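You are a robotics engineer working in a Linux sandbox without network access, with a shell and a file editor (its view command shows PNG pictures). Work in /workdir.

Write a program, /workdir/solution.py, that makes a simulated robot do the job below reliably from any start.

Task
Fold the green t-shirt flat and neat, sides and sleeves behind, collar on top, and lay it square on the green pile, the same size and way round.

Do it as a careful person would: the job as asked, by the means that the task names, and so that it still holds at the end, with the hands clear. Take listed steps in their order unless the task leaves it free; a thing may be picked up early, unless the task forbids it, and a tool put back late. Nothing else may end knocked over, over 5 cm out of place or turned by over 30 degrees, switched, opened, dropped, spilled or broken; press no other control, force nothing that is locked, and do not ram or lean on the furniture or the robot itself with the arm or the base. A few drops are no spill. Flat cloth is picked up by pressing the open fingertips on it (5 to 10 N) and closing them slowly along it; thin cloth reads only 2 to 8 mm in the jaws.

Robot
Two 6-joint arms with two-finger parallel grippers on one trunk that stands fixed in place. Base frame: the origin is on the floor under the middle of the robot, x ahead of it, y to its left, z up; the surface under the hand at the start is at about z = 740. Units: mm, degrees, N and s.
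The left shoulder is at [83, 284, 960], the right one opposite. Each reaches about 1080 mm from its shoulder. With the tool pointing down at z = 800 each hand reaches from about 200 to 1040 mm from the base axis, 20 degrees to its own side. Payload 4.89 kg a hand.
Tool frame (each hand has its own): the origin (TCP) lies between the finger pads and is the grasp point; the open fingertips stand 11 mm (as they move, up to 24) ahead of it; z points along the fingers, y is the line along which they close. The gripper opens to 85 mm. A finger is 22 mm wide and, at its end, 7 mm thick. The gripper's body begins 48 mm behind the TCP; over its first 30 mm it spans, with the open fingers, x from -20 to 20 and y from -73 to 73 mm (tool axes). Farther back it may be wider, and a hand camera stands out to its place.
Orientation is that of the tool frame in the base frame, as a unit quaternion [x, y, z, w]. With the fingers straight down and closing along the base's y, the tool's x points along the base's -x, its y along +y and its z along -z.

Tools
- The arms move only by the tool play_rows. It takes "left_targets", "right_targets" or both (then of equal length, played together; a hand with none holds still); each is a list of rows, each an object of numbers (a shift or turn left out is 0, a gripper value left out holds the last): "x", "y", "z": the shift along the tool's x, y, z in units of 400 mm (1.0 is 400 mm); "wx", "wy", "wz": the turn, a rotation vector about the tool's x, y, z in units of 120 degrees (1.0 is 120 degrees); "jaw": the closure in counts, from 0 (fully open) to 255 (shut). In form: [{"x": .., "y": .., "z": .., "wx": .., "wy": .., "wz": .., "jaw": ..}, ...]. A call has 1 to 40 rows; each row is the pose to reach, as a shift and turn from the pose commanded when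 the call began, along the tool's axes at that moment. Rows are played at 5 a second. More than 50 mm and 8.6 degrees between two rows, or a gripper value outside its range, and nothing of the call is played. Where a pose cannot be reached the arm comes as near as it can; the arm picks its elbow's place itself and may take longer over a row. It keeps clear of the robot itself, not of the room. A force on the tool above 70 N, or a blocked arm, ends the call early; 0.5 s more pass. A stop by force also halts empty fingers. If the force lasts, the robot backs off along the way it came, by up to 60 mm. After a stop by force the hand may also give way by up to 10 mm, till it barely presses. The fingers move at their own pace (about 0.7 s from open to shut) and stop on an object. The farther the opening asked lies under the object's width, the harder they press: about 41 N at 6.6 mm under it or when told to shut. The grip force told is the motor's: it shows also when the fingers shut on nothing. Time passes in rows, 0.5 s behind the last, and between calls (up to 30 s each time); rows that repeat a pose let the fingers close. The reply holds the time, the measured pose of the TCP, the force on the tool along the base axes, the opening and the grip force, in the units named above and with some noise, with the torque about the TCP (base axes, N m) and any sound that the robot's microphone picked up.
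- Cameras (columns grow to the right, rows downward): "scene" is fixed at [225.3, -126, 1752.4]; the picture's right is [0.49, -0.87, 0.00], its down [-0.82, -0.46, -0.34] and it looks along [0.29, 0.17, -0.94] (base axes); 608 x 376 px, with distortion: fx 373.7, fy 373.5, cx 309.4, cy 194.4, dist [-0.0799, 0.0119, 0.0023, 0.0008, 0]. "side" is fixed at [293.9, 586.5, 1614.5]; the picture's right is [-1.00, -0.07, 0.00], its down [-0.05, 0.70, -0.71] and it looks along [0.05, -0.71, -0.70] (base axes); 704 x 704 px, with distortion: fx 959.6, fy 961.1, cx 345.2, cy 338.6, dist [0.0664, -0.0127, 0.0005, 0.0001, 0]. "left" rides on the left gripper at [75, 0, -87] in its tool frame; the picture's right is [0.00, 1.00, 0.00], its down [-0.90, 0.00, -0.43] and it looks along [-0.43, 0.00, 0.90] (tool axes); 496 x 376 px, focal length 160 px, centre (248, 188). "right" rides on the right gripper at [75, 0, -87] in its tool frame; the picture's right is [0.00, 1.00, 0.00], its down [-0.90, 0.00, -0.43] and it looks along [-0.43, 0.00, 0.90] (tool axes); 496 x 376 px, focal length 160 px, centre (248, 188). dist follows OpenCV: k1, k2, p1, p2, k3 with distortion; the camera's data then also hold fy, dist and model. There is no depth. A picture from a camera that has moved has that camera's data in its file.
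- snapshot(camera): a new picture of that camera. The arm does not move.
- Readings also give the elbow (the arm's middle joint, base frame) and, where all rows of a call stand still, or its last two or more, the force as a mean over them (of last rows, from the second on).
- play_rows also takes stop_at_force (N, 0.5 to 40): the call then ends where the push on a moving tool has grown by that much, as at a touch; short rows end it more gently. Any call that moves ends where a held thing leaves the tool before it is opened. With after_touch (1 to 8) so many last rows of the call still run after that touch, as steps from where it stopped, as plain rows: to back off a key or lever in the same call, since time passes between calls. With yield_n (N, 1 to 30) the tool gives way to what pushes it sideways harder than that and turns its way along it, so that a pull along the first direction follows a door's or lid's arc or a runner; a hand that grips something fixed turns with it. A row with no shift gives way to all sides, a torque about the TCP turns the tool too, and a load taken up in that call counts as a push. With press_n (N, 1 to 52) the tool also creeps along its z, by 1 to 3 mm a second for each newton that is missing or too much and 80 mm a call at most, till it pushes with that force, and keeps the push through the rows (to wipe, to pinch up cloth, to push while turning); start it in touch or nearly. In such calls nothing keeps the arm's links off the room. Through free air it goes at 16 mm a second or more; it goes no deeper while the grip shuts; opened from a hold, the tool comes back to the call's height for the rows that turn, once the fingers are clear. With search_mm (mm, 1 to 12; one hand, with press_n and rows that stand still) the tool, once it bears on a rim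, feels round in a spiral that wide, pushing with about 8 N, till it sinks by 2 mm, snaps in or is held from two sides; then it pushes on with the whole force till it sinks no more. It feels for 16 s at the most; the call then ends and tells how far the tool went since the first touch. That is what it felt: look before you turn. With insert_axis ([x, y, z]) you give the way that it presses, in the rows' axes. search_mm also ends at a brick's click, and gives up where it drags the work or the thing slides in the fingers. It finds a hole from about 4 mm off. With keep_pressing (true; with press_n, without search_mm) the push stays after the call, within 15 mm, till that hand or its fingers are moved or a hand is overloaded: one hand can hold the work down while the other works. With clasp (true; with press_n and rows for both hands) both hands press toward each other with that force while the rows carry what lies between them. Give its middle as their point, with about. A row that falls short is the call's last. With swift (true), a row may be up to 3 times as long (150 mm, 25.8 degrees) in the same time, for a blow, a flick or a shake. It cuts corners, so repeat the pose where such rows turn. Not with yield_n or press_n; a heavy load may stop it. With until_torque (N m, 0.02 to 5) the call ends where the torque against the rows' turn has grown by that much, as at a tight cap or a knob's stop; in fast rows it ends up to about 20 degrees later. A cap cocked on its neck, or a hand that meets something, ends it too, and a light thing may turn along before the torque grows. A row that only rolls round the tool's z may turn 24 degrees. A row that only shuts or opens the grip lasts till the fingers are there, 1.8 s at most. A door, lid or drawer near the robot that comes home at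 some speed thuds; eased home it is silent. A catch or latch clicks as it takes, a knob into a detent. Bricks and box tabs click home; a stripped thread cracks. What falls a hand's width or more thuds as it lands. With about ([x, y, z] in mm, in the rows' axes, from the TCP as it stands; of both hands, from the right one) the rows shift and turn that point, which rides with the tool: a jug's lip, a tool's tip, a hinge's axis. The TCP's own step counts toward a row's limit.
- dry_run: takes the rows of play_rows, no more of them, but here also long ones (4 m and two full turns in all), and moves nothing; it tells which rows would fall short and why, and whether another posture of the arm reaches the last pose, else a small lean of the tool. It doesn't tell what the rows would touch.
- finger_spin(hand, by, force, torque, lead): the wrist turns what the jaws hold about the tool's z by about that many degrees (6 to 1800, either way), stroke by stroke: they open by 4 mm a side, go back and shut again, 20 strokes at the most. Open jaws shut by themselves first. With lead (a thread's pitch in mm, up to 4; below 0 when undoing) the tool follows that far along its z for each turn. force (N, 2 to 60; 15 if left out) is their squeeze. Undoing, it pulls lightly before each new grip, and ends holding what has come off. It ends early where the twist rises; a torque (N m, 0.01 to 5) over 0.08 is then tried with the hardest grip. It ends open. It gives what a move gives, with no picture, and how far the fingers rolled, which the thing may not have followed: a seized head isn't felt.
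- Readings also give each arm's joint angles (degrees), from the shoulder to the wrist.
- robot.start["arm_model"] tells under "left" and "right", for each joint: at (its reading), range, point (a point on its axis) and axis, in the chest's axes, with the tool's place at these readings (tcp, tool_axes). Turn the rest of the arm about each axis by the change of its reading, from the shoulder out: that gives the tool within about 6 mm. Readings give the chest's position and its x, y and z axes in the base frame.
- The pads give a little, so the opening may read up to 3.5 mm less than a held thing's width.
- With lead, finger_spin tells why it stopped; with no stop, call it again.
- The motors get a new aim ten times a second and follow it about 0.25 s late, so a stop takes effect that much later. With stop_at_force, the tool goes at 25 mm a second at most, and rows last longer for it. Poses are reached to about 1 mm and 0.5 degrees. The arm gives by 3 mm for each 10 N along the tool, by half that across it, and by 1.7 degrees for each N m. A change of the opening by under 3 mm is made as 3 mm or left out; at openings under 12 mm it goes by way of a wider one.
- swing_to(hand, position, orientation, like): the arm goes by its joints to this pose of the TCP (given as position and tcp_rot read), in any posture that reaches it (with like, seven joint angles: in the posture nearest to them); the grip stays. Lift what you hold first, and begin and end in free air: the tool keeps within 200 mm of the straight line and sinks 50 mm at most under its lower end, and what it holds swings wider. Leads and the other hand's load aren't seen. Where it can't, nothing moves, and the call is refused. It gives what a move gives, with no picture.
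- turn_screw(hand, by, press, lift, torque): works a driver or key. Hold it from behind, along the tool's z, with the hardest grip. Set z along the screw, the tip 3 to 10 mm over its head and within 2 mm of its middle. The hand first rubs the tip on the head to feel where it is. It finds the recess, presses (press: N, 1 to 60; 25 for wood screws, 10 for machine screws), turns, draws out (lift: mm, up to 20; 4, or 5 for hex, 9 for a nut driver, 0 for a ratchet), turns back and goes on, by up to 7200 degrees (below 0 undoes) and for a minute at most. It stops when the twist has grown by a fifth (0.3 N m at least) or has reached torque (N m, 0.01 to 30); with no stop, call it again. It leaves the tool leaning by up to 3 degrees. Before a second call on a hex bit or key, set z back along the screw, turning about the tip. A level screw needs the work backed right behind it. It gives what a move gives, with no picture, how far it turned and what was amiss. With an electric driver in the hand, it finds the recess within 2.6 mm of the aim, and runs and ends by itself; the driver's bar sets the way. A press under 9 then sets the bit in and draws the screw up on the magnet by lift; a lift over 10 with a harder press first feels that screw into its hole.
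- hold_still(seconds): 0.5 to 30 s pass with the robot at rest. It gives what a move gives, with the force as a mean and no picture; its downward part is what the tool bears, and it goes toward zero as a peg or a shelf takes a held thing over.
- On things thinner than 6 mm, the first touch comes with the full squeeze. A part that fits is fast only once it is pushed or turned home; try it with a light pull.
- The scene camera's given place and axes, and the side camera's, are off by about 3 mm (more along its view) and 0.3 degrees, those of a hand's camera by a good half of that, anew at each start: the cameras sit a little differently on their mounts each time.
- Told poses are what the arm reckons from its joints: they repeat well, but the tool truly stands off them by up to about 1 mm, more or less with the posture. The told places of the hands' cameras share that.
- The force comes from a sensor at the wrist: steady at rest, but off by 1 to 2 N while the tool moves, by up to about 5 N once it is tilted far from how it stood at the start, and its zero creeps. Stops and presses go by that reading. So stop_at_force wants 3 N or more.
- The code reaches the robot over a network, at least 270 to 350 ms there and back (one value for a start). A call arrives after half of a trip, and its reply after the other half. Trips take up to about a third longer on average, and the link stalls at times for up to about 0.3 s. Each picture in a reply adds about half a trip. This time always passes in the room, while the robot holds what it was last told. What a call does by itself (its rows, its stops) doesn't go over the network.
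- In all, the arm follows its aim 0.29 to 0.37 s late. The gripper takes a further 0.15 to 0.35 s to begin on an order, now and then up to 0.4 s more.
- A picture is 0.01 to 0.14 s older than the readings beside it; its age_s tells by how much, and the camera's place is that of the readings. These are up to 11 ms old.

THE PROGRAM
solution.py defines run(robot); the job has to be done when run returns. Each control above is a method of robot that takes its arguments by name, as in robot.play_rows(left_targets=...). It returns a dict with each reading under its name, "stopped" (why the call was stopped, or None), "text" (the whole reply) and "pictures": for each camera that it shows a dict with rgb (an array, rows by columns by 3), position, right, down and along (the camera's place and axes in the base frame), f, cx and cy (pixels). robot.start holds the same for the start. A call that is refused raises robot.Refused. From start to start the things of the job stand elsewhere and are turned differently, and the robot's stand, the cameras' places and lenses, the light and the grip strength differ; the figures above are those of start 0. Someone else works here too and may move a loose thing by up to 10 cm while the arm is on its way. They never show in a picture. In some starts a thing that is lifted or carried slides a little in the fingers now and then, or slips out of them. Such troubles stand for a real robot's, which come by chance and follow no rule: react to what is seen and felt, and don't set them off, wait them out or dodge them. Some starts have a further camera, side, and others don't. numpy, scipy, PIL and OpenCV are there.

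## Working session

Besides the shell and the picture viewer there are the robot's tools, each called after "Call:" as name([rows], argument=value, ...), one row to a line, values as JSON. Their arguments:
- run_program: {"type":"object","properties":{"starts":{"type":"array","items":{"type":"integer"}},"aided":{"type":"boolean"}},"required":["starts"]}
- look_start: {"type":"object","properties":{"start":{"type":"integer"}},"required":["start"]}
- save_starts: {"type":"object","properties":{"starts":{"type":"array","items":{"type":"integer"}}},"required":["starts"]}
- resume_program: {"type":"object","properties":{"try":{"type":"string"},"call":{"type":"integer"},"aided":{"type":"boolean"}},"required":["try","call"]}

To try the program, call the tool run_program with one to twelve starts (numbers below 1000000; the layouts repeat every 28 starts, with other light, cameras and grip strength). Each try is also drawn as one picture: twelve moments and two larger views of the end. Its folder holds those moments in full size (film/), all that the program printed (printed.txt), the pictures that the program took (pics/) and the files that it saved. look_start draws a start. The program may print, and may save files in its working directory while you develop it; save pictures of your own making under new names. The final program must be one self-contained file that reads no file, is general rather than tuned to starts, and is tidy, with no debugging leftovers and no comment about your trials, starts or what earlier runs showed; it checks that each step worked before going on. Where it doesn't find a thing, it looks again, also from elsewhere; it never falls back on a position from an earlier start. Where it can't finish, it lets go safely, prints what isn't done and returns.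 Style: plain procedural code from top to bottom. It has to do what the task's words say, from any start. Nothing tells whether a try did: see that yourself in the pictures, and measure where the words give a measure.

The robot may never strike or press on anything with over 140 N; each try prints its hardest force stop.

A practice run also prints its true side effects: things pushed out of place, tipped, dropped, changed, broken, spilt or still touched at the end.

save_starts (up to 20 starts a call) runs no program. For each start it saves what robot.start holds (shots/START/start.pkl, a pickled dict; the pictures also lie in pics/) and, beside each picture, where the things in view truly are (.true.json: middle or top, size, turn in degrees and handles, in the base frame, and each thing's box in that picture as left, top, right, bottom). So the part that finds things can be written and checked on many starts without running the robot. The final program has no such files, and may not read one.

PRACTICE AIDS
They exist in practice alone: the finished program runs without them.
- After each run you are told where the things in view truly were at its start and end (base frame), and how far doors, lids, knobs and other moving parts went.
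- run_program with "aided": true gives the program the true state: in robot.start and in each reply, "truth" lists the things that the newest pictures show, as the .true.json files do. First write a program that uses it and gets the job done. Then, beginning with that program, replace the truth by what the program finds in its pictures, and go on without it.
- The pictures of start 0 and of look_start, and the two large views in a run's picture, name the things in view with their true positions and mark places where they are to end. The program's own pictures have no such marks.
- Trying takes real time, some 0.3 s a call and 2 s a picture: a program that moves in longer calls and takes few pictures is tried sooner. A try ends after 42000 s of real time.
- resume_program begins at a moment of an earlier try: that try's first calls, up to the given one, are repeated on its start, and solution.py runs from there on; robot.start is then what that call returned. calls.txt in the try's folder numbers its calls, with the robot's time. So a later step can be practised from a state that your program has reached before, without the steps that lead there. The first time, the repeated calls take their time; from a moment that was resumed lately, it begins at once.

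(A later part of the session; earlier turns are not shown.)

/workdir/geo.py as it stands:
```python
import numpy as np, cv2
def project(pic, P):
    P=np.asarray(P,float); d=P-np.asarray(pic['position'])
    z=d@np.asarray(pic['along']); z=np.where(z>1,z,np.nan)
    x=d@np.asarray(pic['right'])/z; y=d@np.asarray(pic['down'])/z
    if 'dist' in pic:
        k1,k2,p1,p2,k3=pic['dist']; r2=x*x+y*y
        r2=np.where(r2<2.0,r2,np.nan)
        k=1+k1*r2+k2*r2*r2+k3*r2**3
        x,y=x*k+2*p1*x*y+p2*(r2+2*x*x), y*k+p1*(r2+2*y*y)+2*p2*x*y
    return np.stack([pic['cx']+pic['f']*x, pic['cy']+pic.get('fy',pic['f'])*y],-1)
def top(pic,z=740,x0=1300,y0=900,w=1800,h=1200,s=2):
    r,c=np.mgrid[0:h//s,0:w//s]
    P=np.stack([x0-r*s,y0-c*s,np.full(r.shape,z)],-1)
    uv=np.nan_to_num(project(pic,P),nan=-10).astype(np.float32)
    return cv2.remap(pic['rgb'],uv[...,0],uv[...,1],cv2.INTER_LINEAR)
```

View /workdir/pics/t0.png

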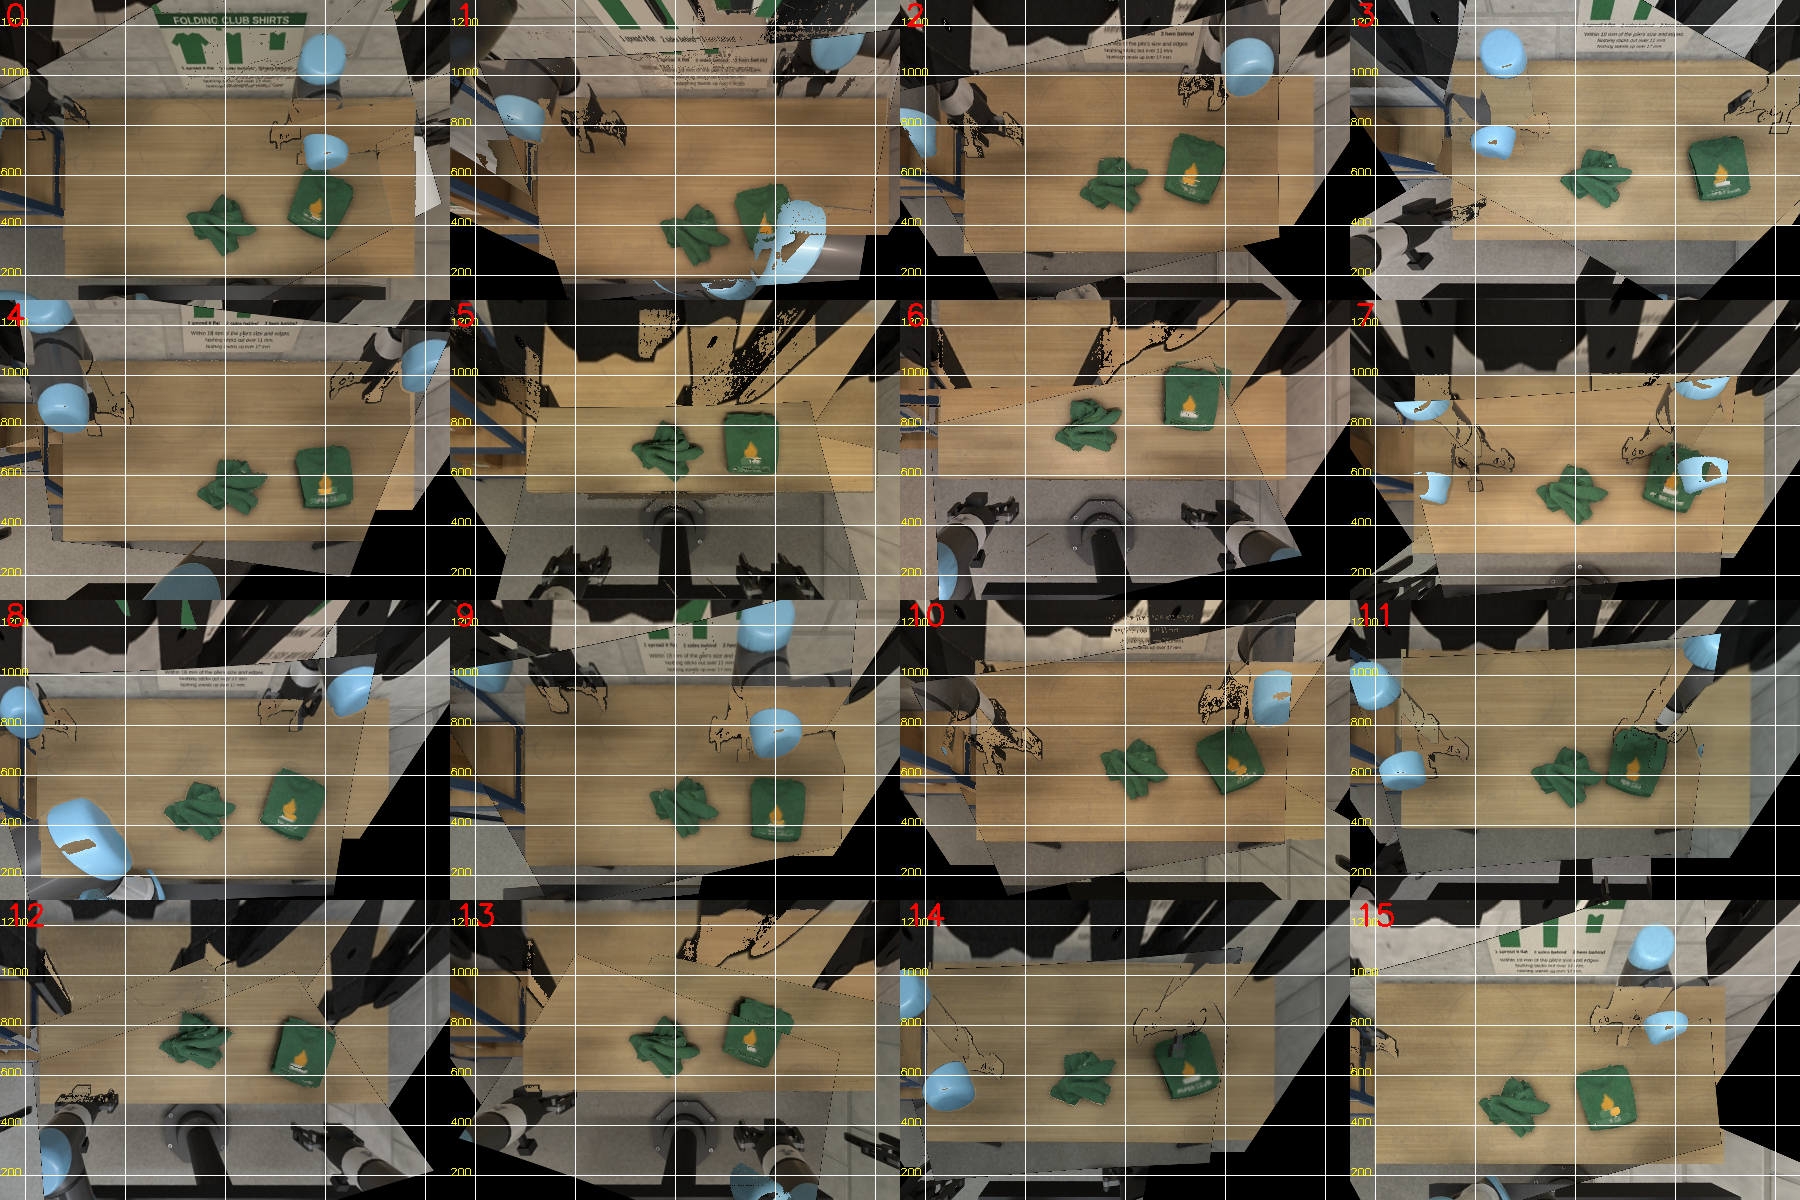

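View /workdir/pics/poster.png

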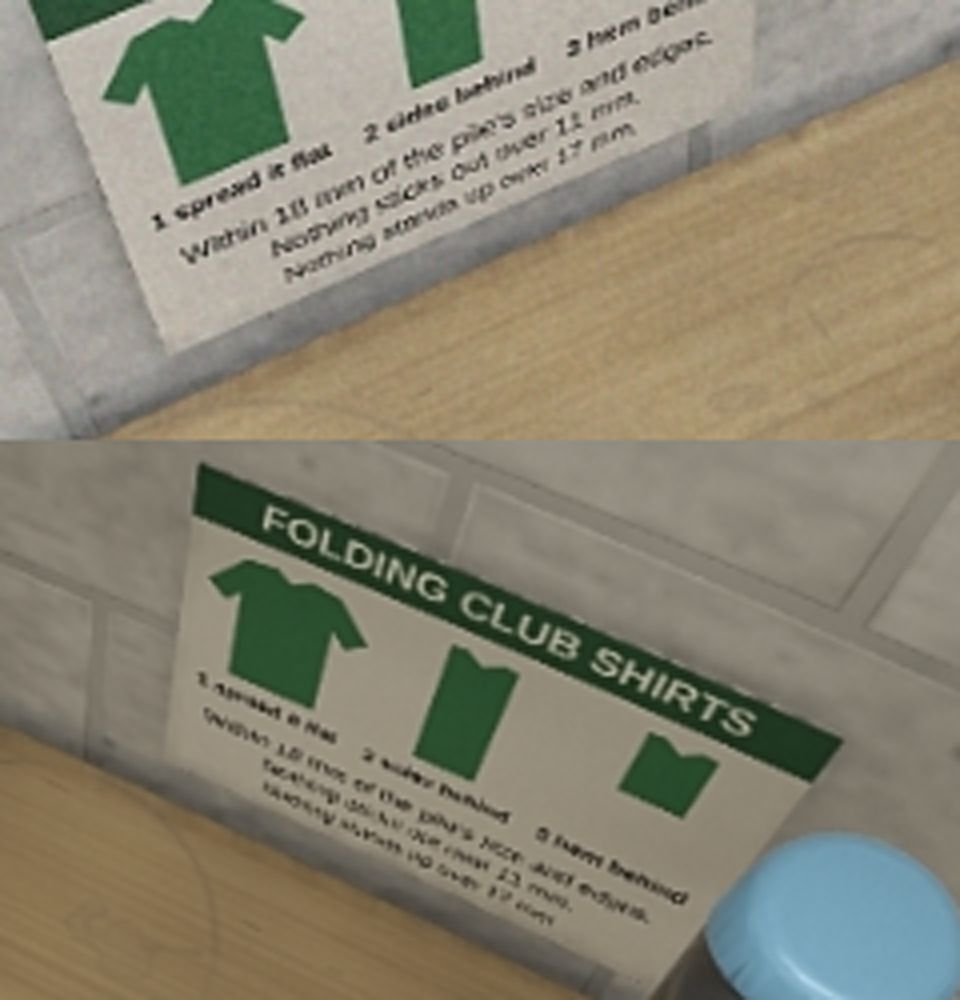

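```bash
cd /workdir; cat > solution.py <<'E'
import time, os, json, pickle
import numpy as np, cv2
from scipy.spatial.transform import Rotation as Rot, Slerp

HANDS=('left','right')
DOWN=Rot.from_quat([0,1,0,0])
S={}
def down(yaw=0.):
    return Rot.from_euler('z',yaw,degrees=True)*DOWN
def pose(h):
    r=S['last']; return np.array(r[h+'_position'],float),Rot.from_quat(r[h+'_tcp_rot'])
def note(tag,r):
    S['last']=r
    print(f"[{time.time()-S['t0']:.0f}s] {tag} t={r['time']} stop={r['stopped']}",*[(h[0],r[h+'_position'],r[h+'_ft_force'],r[h+'_opening']) for h in HANDS],list(r.get('pictures',{})),flush=True)
    return r
def row(p0,R0,p,R,jaw=None):
    d=R0.inv().apply(p-p0)/400; w=np.degrees((R0.inv()*R).as_rotvec())/120
    o=dict(x=d[0],y=d[1],z=d[2],wx=w[0],wy=w[1],wz=w[2]); o={k:float(v) for k,v in o.items()}
    if jaw is not None: o['jaw']=float(jaw)
    return o
def move(robot,step=45,jaw=None,**kw):
    goals={h:kw.pop(h) for h in HANDS if h in kw}
    n=1
    for h,(p,R) in goals.items():
        p0,R0=pose(h); n=max(n,np.linalg.norm(np.array(p)-p0)/step,np.degrees((R0.inv()*R).magnitude())/8)
    n=int(np.ceil(n)); a={}
    for h,(p,R) in goals.items():
        p0,R0=pose(h); sl=Slerp([0,1],Rot.concatenate([R0,R]))
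        a[h+'_targets']=[row(p0,R0,p0+(np.array(p)-p0)*k/n,sl(k/n),jaw) for k in range(1,n+1)]
    return note('move',robot.play_rows(**a,**kw))
def run(robot):
    S['t0']=time.time(); S['last']=robot.start
    print(os.getcwd(),os.listdir('.'), os.path.exists('/workdir/geo.py'))
    tr=robot.start['truth']; print(tr)
    things=tr['things'] if isinstance(tr,dict) else tr
    c=np.array([t for t in things if t['name']=='green t-shirt'][0]['centre'])
    r=move(robot,left=([c[0],c[1]+20,860],down(0)),right=([450,-450,1050],down(0)))
    print(r['text'])
    r=move(robot,left=([c[0],c[1]+20,770],down(0)),stop_at_force=6)
    print(r['text'])
    r=note('close',robot.play_rows(left_targets=[{'jaw':j} for j in (50,100,150,200,255,255)]))
    print(r['text'])
    r=move(robot,left=([450,200,1300],down(0)))
    print(r['text']); print(r.get('truth'))
    for cam in ('scene','side','right'):
        r=note('snap',robot.snapshot(camera=cam))
    print(r.get('truth'))
    r=note('hold',robot.hold_still(seconds=1))
E
```

```text
(no output)
```

Call:
run_program(starts=[4], aided=true)

```text
start 4: the program crashed; ended at 17 s after 5 calls; force stops 0; side effects: club tee is still touched; picture: runs/003_start4/film.png
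truly, at the start (base frame, mm): green t-shirt middle [555.0, -35.0, 766.0], its own corners (two of the hem, then the upper outer ends) [[504.0, -67.0, 746.0], [523.0, -16.0, 742.0], [570.0, -67.0, 741.0], [530.0, 109.0, 747.0]], the middle of its top edge [588.0, 9.0, 742.0], 20% lying open; folded green t-shirt middle [586.0, -389.0, 771.0], turned -82.0 degrees; folded green t-shirt middle [589.0, -392.0, 750.0], turned -85.0 degrees
truly, at the end (base frame, mm): green t-shirt middle [451.0, 189.0, 1216.0], its own corners (two of the hem, then the upper outer ends) [[411.0, 189.0, 1156.0], [463.0, 218.0, 1106.0], [509.0, 160.0, 1056.0], [419.0, 251.0, 1154.0]], the middle of its top edge [476.0, 211.0, 1227.0], 12% lying open; folded green t-shirt middle [586.0, -389.0, 771.0], turned -82.0 degrees; folded green t-shirt middle [589.0, -392.0, 750.0], turned -85.0 degrees
e: 0.1
right_joint angles: [-24.3, -16.0, 0.0, 117.4, 101.5, 90.0, -24.3]
right_elbow: [-44.1, -365.0, 1369.0]
left joints allow a turn about the tool's z of: [200.0, -140.0]
chest position: [-0.4, 0.0, 959.9]
chest axes: [[1.0, 0.0, 0.0004], [0.0, 1.0, 0.0], [-0.0004, 0.0, 1.0]]
[357s] move t=16.2 stop=None ('l', [450.6, 198.1, 1292.9], [1.1, -0.1, -0.5], 15.1) ('r', [450.4, -449.4, 1049.2], [0.0, -0.1, 0.1], 85.3) []
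time: 16.2
left_position: [450.6, 198.1, 1292.9]
left_tcp_rot: [-0.003, 1.0, 0.003, -0.004]
left_ft_force: [1.1, -0.1, -0.5]
left_ft_torque: [0.01, 0.15, -0.03]
left_opening: 15.1
left_gripper_force: 27.4
left_joint angles: [12.4, -4.1, 0.0, 71.3, 66.7, 90.2, 12.7]
left_elbow: [29.1, 420.2, 1384.1]
right_position: [450.4, -449.4, 1049.2]
right_tcp_rot: [0.0, 1.0, 0.0, 0.0]
right_ft_force: [0.0, -0.1, 0.1]
right_ft_torque: [0.02, -0.01, 0.03]
right_opening: 85.3
right_gripper_force: 0.0
right_joint angles: [-24.3, -16.0, 0.0, 117.4, 101.5, 90.0, -24.3]
right_elbow: [-44.1, -365.0, 1369.0]
left joints allow a turn about the tool's z of: [180.0, -160.0]
chest position: [0.0, 0.0, 959.9]
chest axes: [[1.0, 0.0001, -0.0002], [-0.0001, 1.0, 0.0], [0.0002, 0.0, 1.0]]
[{'name': 'green t-shirt', 'centre': [451.0, 189.0, 1215.0], 'corners': [[532.0, 253.0, 1213.0], [369.0, 238.0, 1210.0], [371.0, 130.0, 1183.0], [512.0, 142.0, 1058.0]], 'top_z': 1302.0, 'own_corners': [[412.0, 188.0, 1155.0], [462.0, 220.0, 1107.0], [508.0, 161.0, 1055.0], [421.0, 247.0, 1151.0]], 'lies_open': 0.12, 'neck': [476.0, 211.0, 1226.0]}, {'name': 'folded green t-shirt', 'centre': [586.0, -389.0, 771.0], 'size': [215.0, 244.0, 21.0], 'yaw': -82.0, 'tilt': 0, 'foot_top_z': [761.0, 781.0]}, {'name': 'folded green t-shirt', 'centre': [589.0, -392.0, 750.0], 'size': [215.0, 244.0, 21.0], 'yaw': -85.0, 'tilt': 0, 'foot_top_z': [738.0, 762.0]}]
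Traceback (most recent call last):
  File "solution.py", line 46, in run
    r=note('snap',robot.snapshot(camera=cam))
  File "solution.py", line 14, in note
    print(f"[{time.time()-S['t0']:.0f}s] {tag} t={r['time']} stop={r['stopped']}",*[(h[0],r[h+'_position'],r[h+'_ft_force'],r[h+'_opening']) for h in HANDS],list(r.get('pictures',{})),flush=True)
                                                  ~^^^^^^^^
KeyError: 'time'
```

```bash
cd /workdir; ls -R runs | head -50; head -c 3000 runs/003_start4/printed.txt; grep '^\[.*s\]' runs/003_start4/printed.txt | cut -c1-200; cat runs/003_start4/calls.txt | cut -c1-200
```

```text
runs:
003_start4

runs/003_start4:
calls.txt
film
film.png
pics
printed.txt
solution.py

runs/003_start4/film:
00_0s.png
01_0s.png
02_7s.png
03_7s.png
04_7s.png
05_13s.png
06_13s.png
07_17s.png
08_17s.png
09_17s.png
10_17s.png
11_17s.png

runs/003_start4/pics:
000_left.json
000_left.png
000_right.json
000_right.png
000_scene.json
000_scene.png
000_side.json
000_side.png
007_scene.json
007_scene.png
/workdir/runs/003_start4 ['.link', 'solution.py', 'printed.txt', 'pics'] True
[{'name': 'green t-shirt', 'centre': [555.0, -35.0, 766.0], 'corners': [[663.0, 18.0, 743.0], [518.0, 110.0, 748.0], [437.0, -88.0, 745.0], [583.0, -166.0, 770.0]], 'top_z': 820.0, 'own_corners': [[504.0, -67.0, 746.0], [523.0, -16.0, 742.0], [570.0, -67.0, 741.0], [530.0, 109.0, 747.0]], 'lies_open': 0.2, 'neck': [588.0, 9.0, 742.0]}, {'name': 'folded green t-shirt', 'centre': [586.0, -389.0, 771.0], 'size': [215.0, 244.0, 21.0], 'yaw': -82.0, 'tilt': 0, 'foot_top_z': [761.0, 781.0]}, {'name': 'folded green t-shirt', 'centre': [589.0, -392.0, 750.0], 'size': [215.0, 244.0, 21.0], 'yaw': -85.0, 'tilt': 0, 'foot_top_z': [738.0, 762.0]}]
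[3s] move t=2.8 stop=None ('l', [555.2, -15.1, 859.6], [-0.5, 0.3, 0.2], 85.3) ('r', [449.7, -449.7, 1049.0], [0.0, -0.5, 0.4], 85.3) []
time: 2.8
left_position: [555.2, -15.1, 859.6]
left_tcp_rot: [0.001, 1.0, 0.002, 0.0]
left_ft_force: [-0.5, 0.3, 0.2]
left_ft_torque: [-0.05, -0.05, 0.0]
left_opening: 85.3
left_gripper_force: 0.0
left_joint angles: [29.6, 31.5, 0.0, 92.8, 124.2, 90.1, 29.6]
left_elbow: [249.0, 304.0, 1323.0]
right_position: [449.7, -449.7, 1049.0]
right_tcp_rot: [0.0, 1.0, 0.0, 0.002]
right_ft_force: [0.0, -0.5, 0.4]
right_ft_torque: [0.07, -0.01, 0.03]
right_opening: 85.3
right_gripper_force: 0.1
right_joint angles: [-24.5, -16.1, 0.0, 117.5, 101.6, 89.9, -24.5]
right_elbow: [-44.1, -364.9, 1367.9]
left joints allow a turn about the tool's z of: [200.0, -140.0]
right joints allow a turn about the tool's z of: [200.0, -150.0]
chest position: [-0.1, 0.0, 959.9]
chest axes: [[1.0, -0.0002, 0.0], [0.0002, 1.0, 0.0], [0.0, 0.0, 1.0]]
[44s] move t=7.3 stop=None ('l', [554.7, -15.4, 773.0], [0.3, -0.1, 5.8], 85.5) ('r', [450.0, -449.4, 1049.0], [0.2, -0.2, -0.1], 85.3) []
time: 7.3
left_position: [554.7, -15.4, 773.0]
left_tcp_rot: [0.0, 1.0, -0.003, 0.002]
left_ft_force: [0.3, -0.1, 5.8]
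left_ft_torque: [-0.21, -0.03, 0.02]
left_opening: 85.5
left_gripper_force: 0.2
left_joint angles: [29.5, 38.8, 0.0, 96.1, 135.3, 89.8, 29.5]
left_elbow: [287.8, 283.0, 1290.8]
right_position: [450.0, -449.4, 1049.0]
right_tcp_rot: [0.0, 1.0, 0.0, 0.001]
right_ft_force: [0.2, -0.2, -0.1]
right_ft_torque: [0.03, 0.02, 0.03]
right_opening: 85.3
right_gripper_force: 0.3
right_joint angles: [-24.3, -16.0, 0.0, 117.4, 101.5, 90.0, -24.3]
right_elbow: [-44.1, -365.0, 1369.0]
left joints allow a turn about the tool's z of: [200.0, -140.0]
chest position: [-0.2, 0.0, 959.9]
chest axes: [[1.0, 0.0, 0.0001], [0.0, 1.0, 0.0], [-0.0001, 0.0, 1.0]]
[258s] close t=12.7 stop=None ('l', [555.9, -16.0, 778.1], [-1.6, -0.1, 17.8], 16.4) ('r', [449.7, -449.4, 1049.1], [0.3, -0.2, 0.0], 85.3) []
time: 12.7
left_position: [555.9, -16.0, 778.1]
left_tcp_rot: [0.001, 1.0, -0.004, 0.002]
left_ft_force: [-1.6, -0.1, 17.8]
left_mean force: [-0.4, -0.45, 13.56]
left_ft_torque: [0.05, -0.01, -0.03]
left_opening: 16.4
left_gripper_force: 30.6
left_joint angles: [29.5, 3[3s] move t=2.8 stop=None ('l', [555.2, -15.1, 859.6], [-0.5, 0.3, 0.2], 85.3) ('r', [449.7, -449.7, 1049.0], [0.0, -0.5, 0.4], 85.3) []
[44s] move t=7.3 stop=None ('l', [554.7, -15.4, 773.0], [0.3, -0.1, 5.8], 85.5) ('r', [450.0, -449.4, 1049.0], [0.2, -0.2, -0.1], 85.3) []
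[258s] close t=12.7 stop=None ('l', [555.9, -16.0, 778.1], [-1.6, -0.1, 17.8], 16.4) ('r', [449.7, -449.4, 1049.1], [0.3, -0.2, 0.0], 85.3) []
[357s] move t=16.2 stop=None ('l', [450.6, 198.1, 1292.9], [1.1, -0.1, -0.5], 15.1) ('r', [450.4, -449.4, 1049.2], [0.0, -0.1, 0.1], 85.3) []
1 2.8 s play_rows
2 7.3 s play_rows
3 12.7 s play_rows
4 16.2 s play_rows
5 16.5 s snapshot
```

View /workdir/runs/003_start4/film.png

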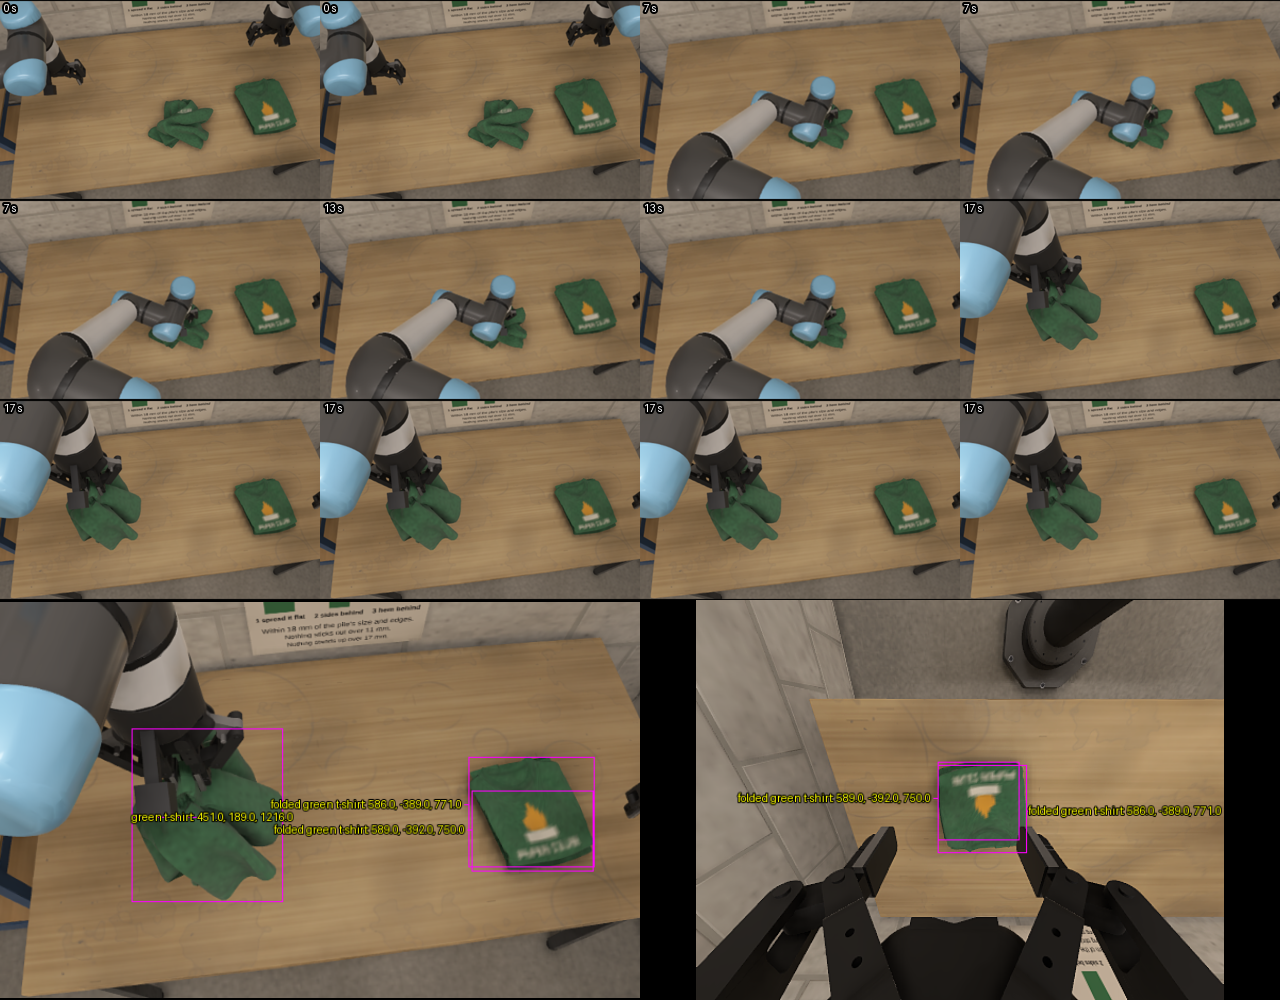

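```bash
cd /workdir; cat > lib.py <<'E'
import time, os, json, pickle, sys
import numpy as np, cv2
from scipy.spatial.transform import Rotation as Rot, Slerp
HANDS=('left','right'); SIDE={'left':1,'right':-1}
DOWN=Rot.from_quat([0,1,0,0]); TABLE=740.
S={}
def A(*a): return np.array(a,float)
def unit(v): v=np.asarray(v,float); return v/max(np.linalg.norm(v),1e-9)
def Rz(a): return Rot.from_euler('z',a,degrees=True)
def down(yaw=0.): return Rz(yaw)*DOWN
def tilted(heading,tilt,roll=0.):
    return Rz(heading)*Rot.from_euler('y',-tilt,degrees=True)*Rz(roll)*DOWN
def heading(h,p):
    d=A(p[0]-60,p[1]-420*SIDE[h]); r=max(np.linalg.norm(d),150)
    return np.degrees(np.arctan2(d[1],d[0])+SIDE[h]*np.arcsin(134/r))
def measured(h):
    r=S['last']; return np.array(r[h+'_position'],float),Rot.from_quat(r[h+'_tcp_rot'])
def begin(robot):
    S['t0']=time.time(); S['last']=robot.start; S['robot']=robot; S['truth']=robot.start.get('truth')
    S['cmd']={h:measured(h) for h in HANDS}; S['n']=0
def shirt():
    for t in S['truth'] or []:
        if t['name']=='green t-shirt': S['shirt']=t
    return S.get('shirt')
def note(tag,r):
    S['n']+=1
    if r.get('truth'): S['truth']=r['truth']
    if 'time' in r:
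        S['last']=r
        print(f"#{S['n']} [{time.time()-S['t0']:.0f}s] {tag} t={r['time']} stop={r['stopped']}",*[f"{h[0]} {r[h+'_position']} F{r[h+'_ft_force']} o{r[h+'_opening']}" for h in HANDS],flush=True)
        extra=[l for l in r['text'].split('\n') if not l.startswith(('left_','right_','time','chest','left joints','right joints'))]
        if extra: print('    ',extra)
    else: print(f"#{S['n']} [{time.time()-S['t0']:.0f}s] {tag}",flush=True)
    return r
def pt():
    t=shirt()
    if t: print('    truth',t['own_corners'],'neck',t['neck'],'open',t['lies_open'],'top',t['top_z'])
def snap(cam): return note('snap '+cam,S['robot'].snapshot(camera=cam))['pictures'][cam]
def hold(s): return note('hold',S['robot'].hold_still(seconds=s))
def jaw_for(w): return float(np.clip((85-w)/85*228,0,255)) if w>0 else 255.
def tip(w): return 24-(57.15-np.sqrt(57.15**2-(max(w,11)/2-5.5)**2))
def row(p0,R0,p,R,jaw=None):
    d=R0.inv().apply(p-p0)/400; w=np.degrees((R0.inv()*R).as_rotvec())/120
    o=dict(x=d[0],y=d[1],z=d[2],wx=w[0],wy=w[1],wz=w[2]); o={k:float(v) for k,v in o.items()}
    if jaw is not None: o['jaw']=float(jaw)
    return o
def play(tag,tracks,**kw):
    n=max(len(t) for t in tracks.values())
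    for i in range(0,n,40):
        a={}
        for h,t in tracks.items():
            t=t+[t[-1]]*(n-len(t)); a[h+'_targets']=[row(*S['cmd'][h],*q) for q in t[i:i+40]]
        r=note(tag,S['robot'].play_rows(**a,**kw))
        for h,t in tracks.items():
            t=t+[t[-1]]*(n-len(t)); p,R=t[i:i+40][-1][:2]; pm,Rm=measured(h)
            if r['stopped'] or 'press_n' in kw or np.linalg.norm(pm-p)>25:
                p=pm-A(0,0,0.3*r[h+'_ft_force'][2])
                if np.degrees((Rm.inv()*R).magnitude())>3: R=Rm
            S['cmd'][h]=(np.array(p,float),R)
        if r['stopped']: break
    return r
def move(tag='move',step=48,jaw={},opts={},tail=0,**ways):
    """ways: hand -> list of (p,R), same count per hand"""
    ways={h:[S['cmd'][h]]+[(np.array(p,float),R) for p,R in (w if isinstance(w,list) else [w])] for h,w in ways.items()}
    m=len(next(iter(ways.values())))
    turn=8.2*(max(step,48)/48)
    seg=[max(max(np.linalg.norm(w[i+1][0]-w[i][0])/step,np.degrees((w[i][1].inv()*w[i+1][1]).magnitude())/turn,1e-3) for w in ways.values()) for i in range(m-1)]
    cum=np.r_[0,np.cumsum(seg)]; L=cum[-1]
    n=1
    while True:
        v=np.minimum(1,np.minimum(np.arange(1,n+1),np.arange(n,0,-1))/2.5)
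        if v.sum()>=L: break
        n+=1
    s=np.minimum(np.cumsum(v)/v.sum()*L,L); tracks={}
    for h,w in ways.items():
        P=np.array([q[0] for q in w]); sl=Slerp(cum,Rot.concatenate([q[1] for q in w]))
        tracks[h]=[(A(*[np.interp(u,cum,P[:,k]) for k in range(3)]),sl(u),jaw.get(h)) for u in list(s)+[L]*tail]
    o=dict(opts)
    if step>50: o['swift']=True
    return play(tag,tracks,**o)
E
cat > solution.py <<'E'
import sys; sys.path.insert(0,'/workdir')
from lib import *
def run(robot):
    begin(robot); k=int(os.getcwd().split('start')[-1]); var=[4,7,9,10,11,14].index(k)
    t=shirt(); c=A(*t['centre']); g=A(*t['own_corners'][3]); out=unit((g-c)[:2]); 
    move(left=([c[0],c[1],930],down(0)),right=([450,-450,1050],down(0))); snap('left')
    ang=np.degrees(np.arctan2(out[1],out[0]))
    yaw=(ang-90+(90 if var%2 else 0)+90)%180-90
    w=[45,45,45,45,70,70][var]
    g[:2]-=out*(18 if var%2==0 else 22)
    move(left=([g[0],g[1],820],down(yaw)),jaw={'left':jaw_for(w)}); snap('left')
    R=down(yaw)
    if var in (2,3):
        move(left=([g[0],g[1],TABLE+tip(w)+1],R))
        play('close',{'left':[(A(g[0],g[1],TABLE+tip(u)+1-0.1*i),R,jaw_for(u)) for i,u in enumerate([45,35,25,15,5,0,0])]})
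    else:
        move(left=([g[0],g[1],TABLE+tip(w)+5],R))
        p=S['cmd']['left'][0]
        play('close',{'left':[(p,R,jaw_for(u)) for u in [w,w,w*.75,w*.5,w*.25,0,0]]},press_n=7)
    snap('left')
    top=A(520,60,1470); RR=tilted(heading('right',top),75,0)
    move(left=[([g[0],g[1],900],R),(top,tilted(heading('left',top),50,yaw-heading('left',g)))],
         right=[S['cmd']['right'],(top+[-230,-300,-420],tilted(45,100,0))],step=70)
    for i in range(3):
        snap('right'); pt()
    hold(1.0); snap('right'); pt()
    hold(1.0); snap('right'); pt()
E
```

```text
(no output)
```

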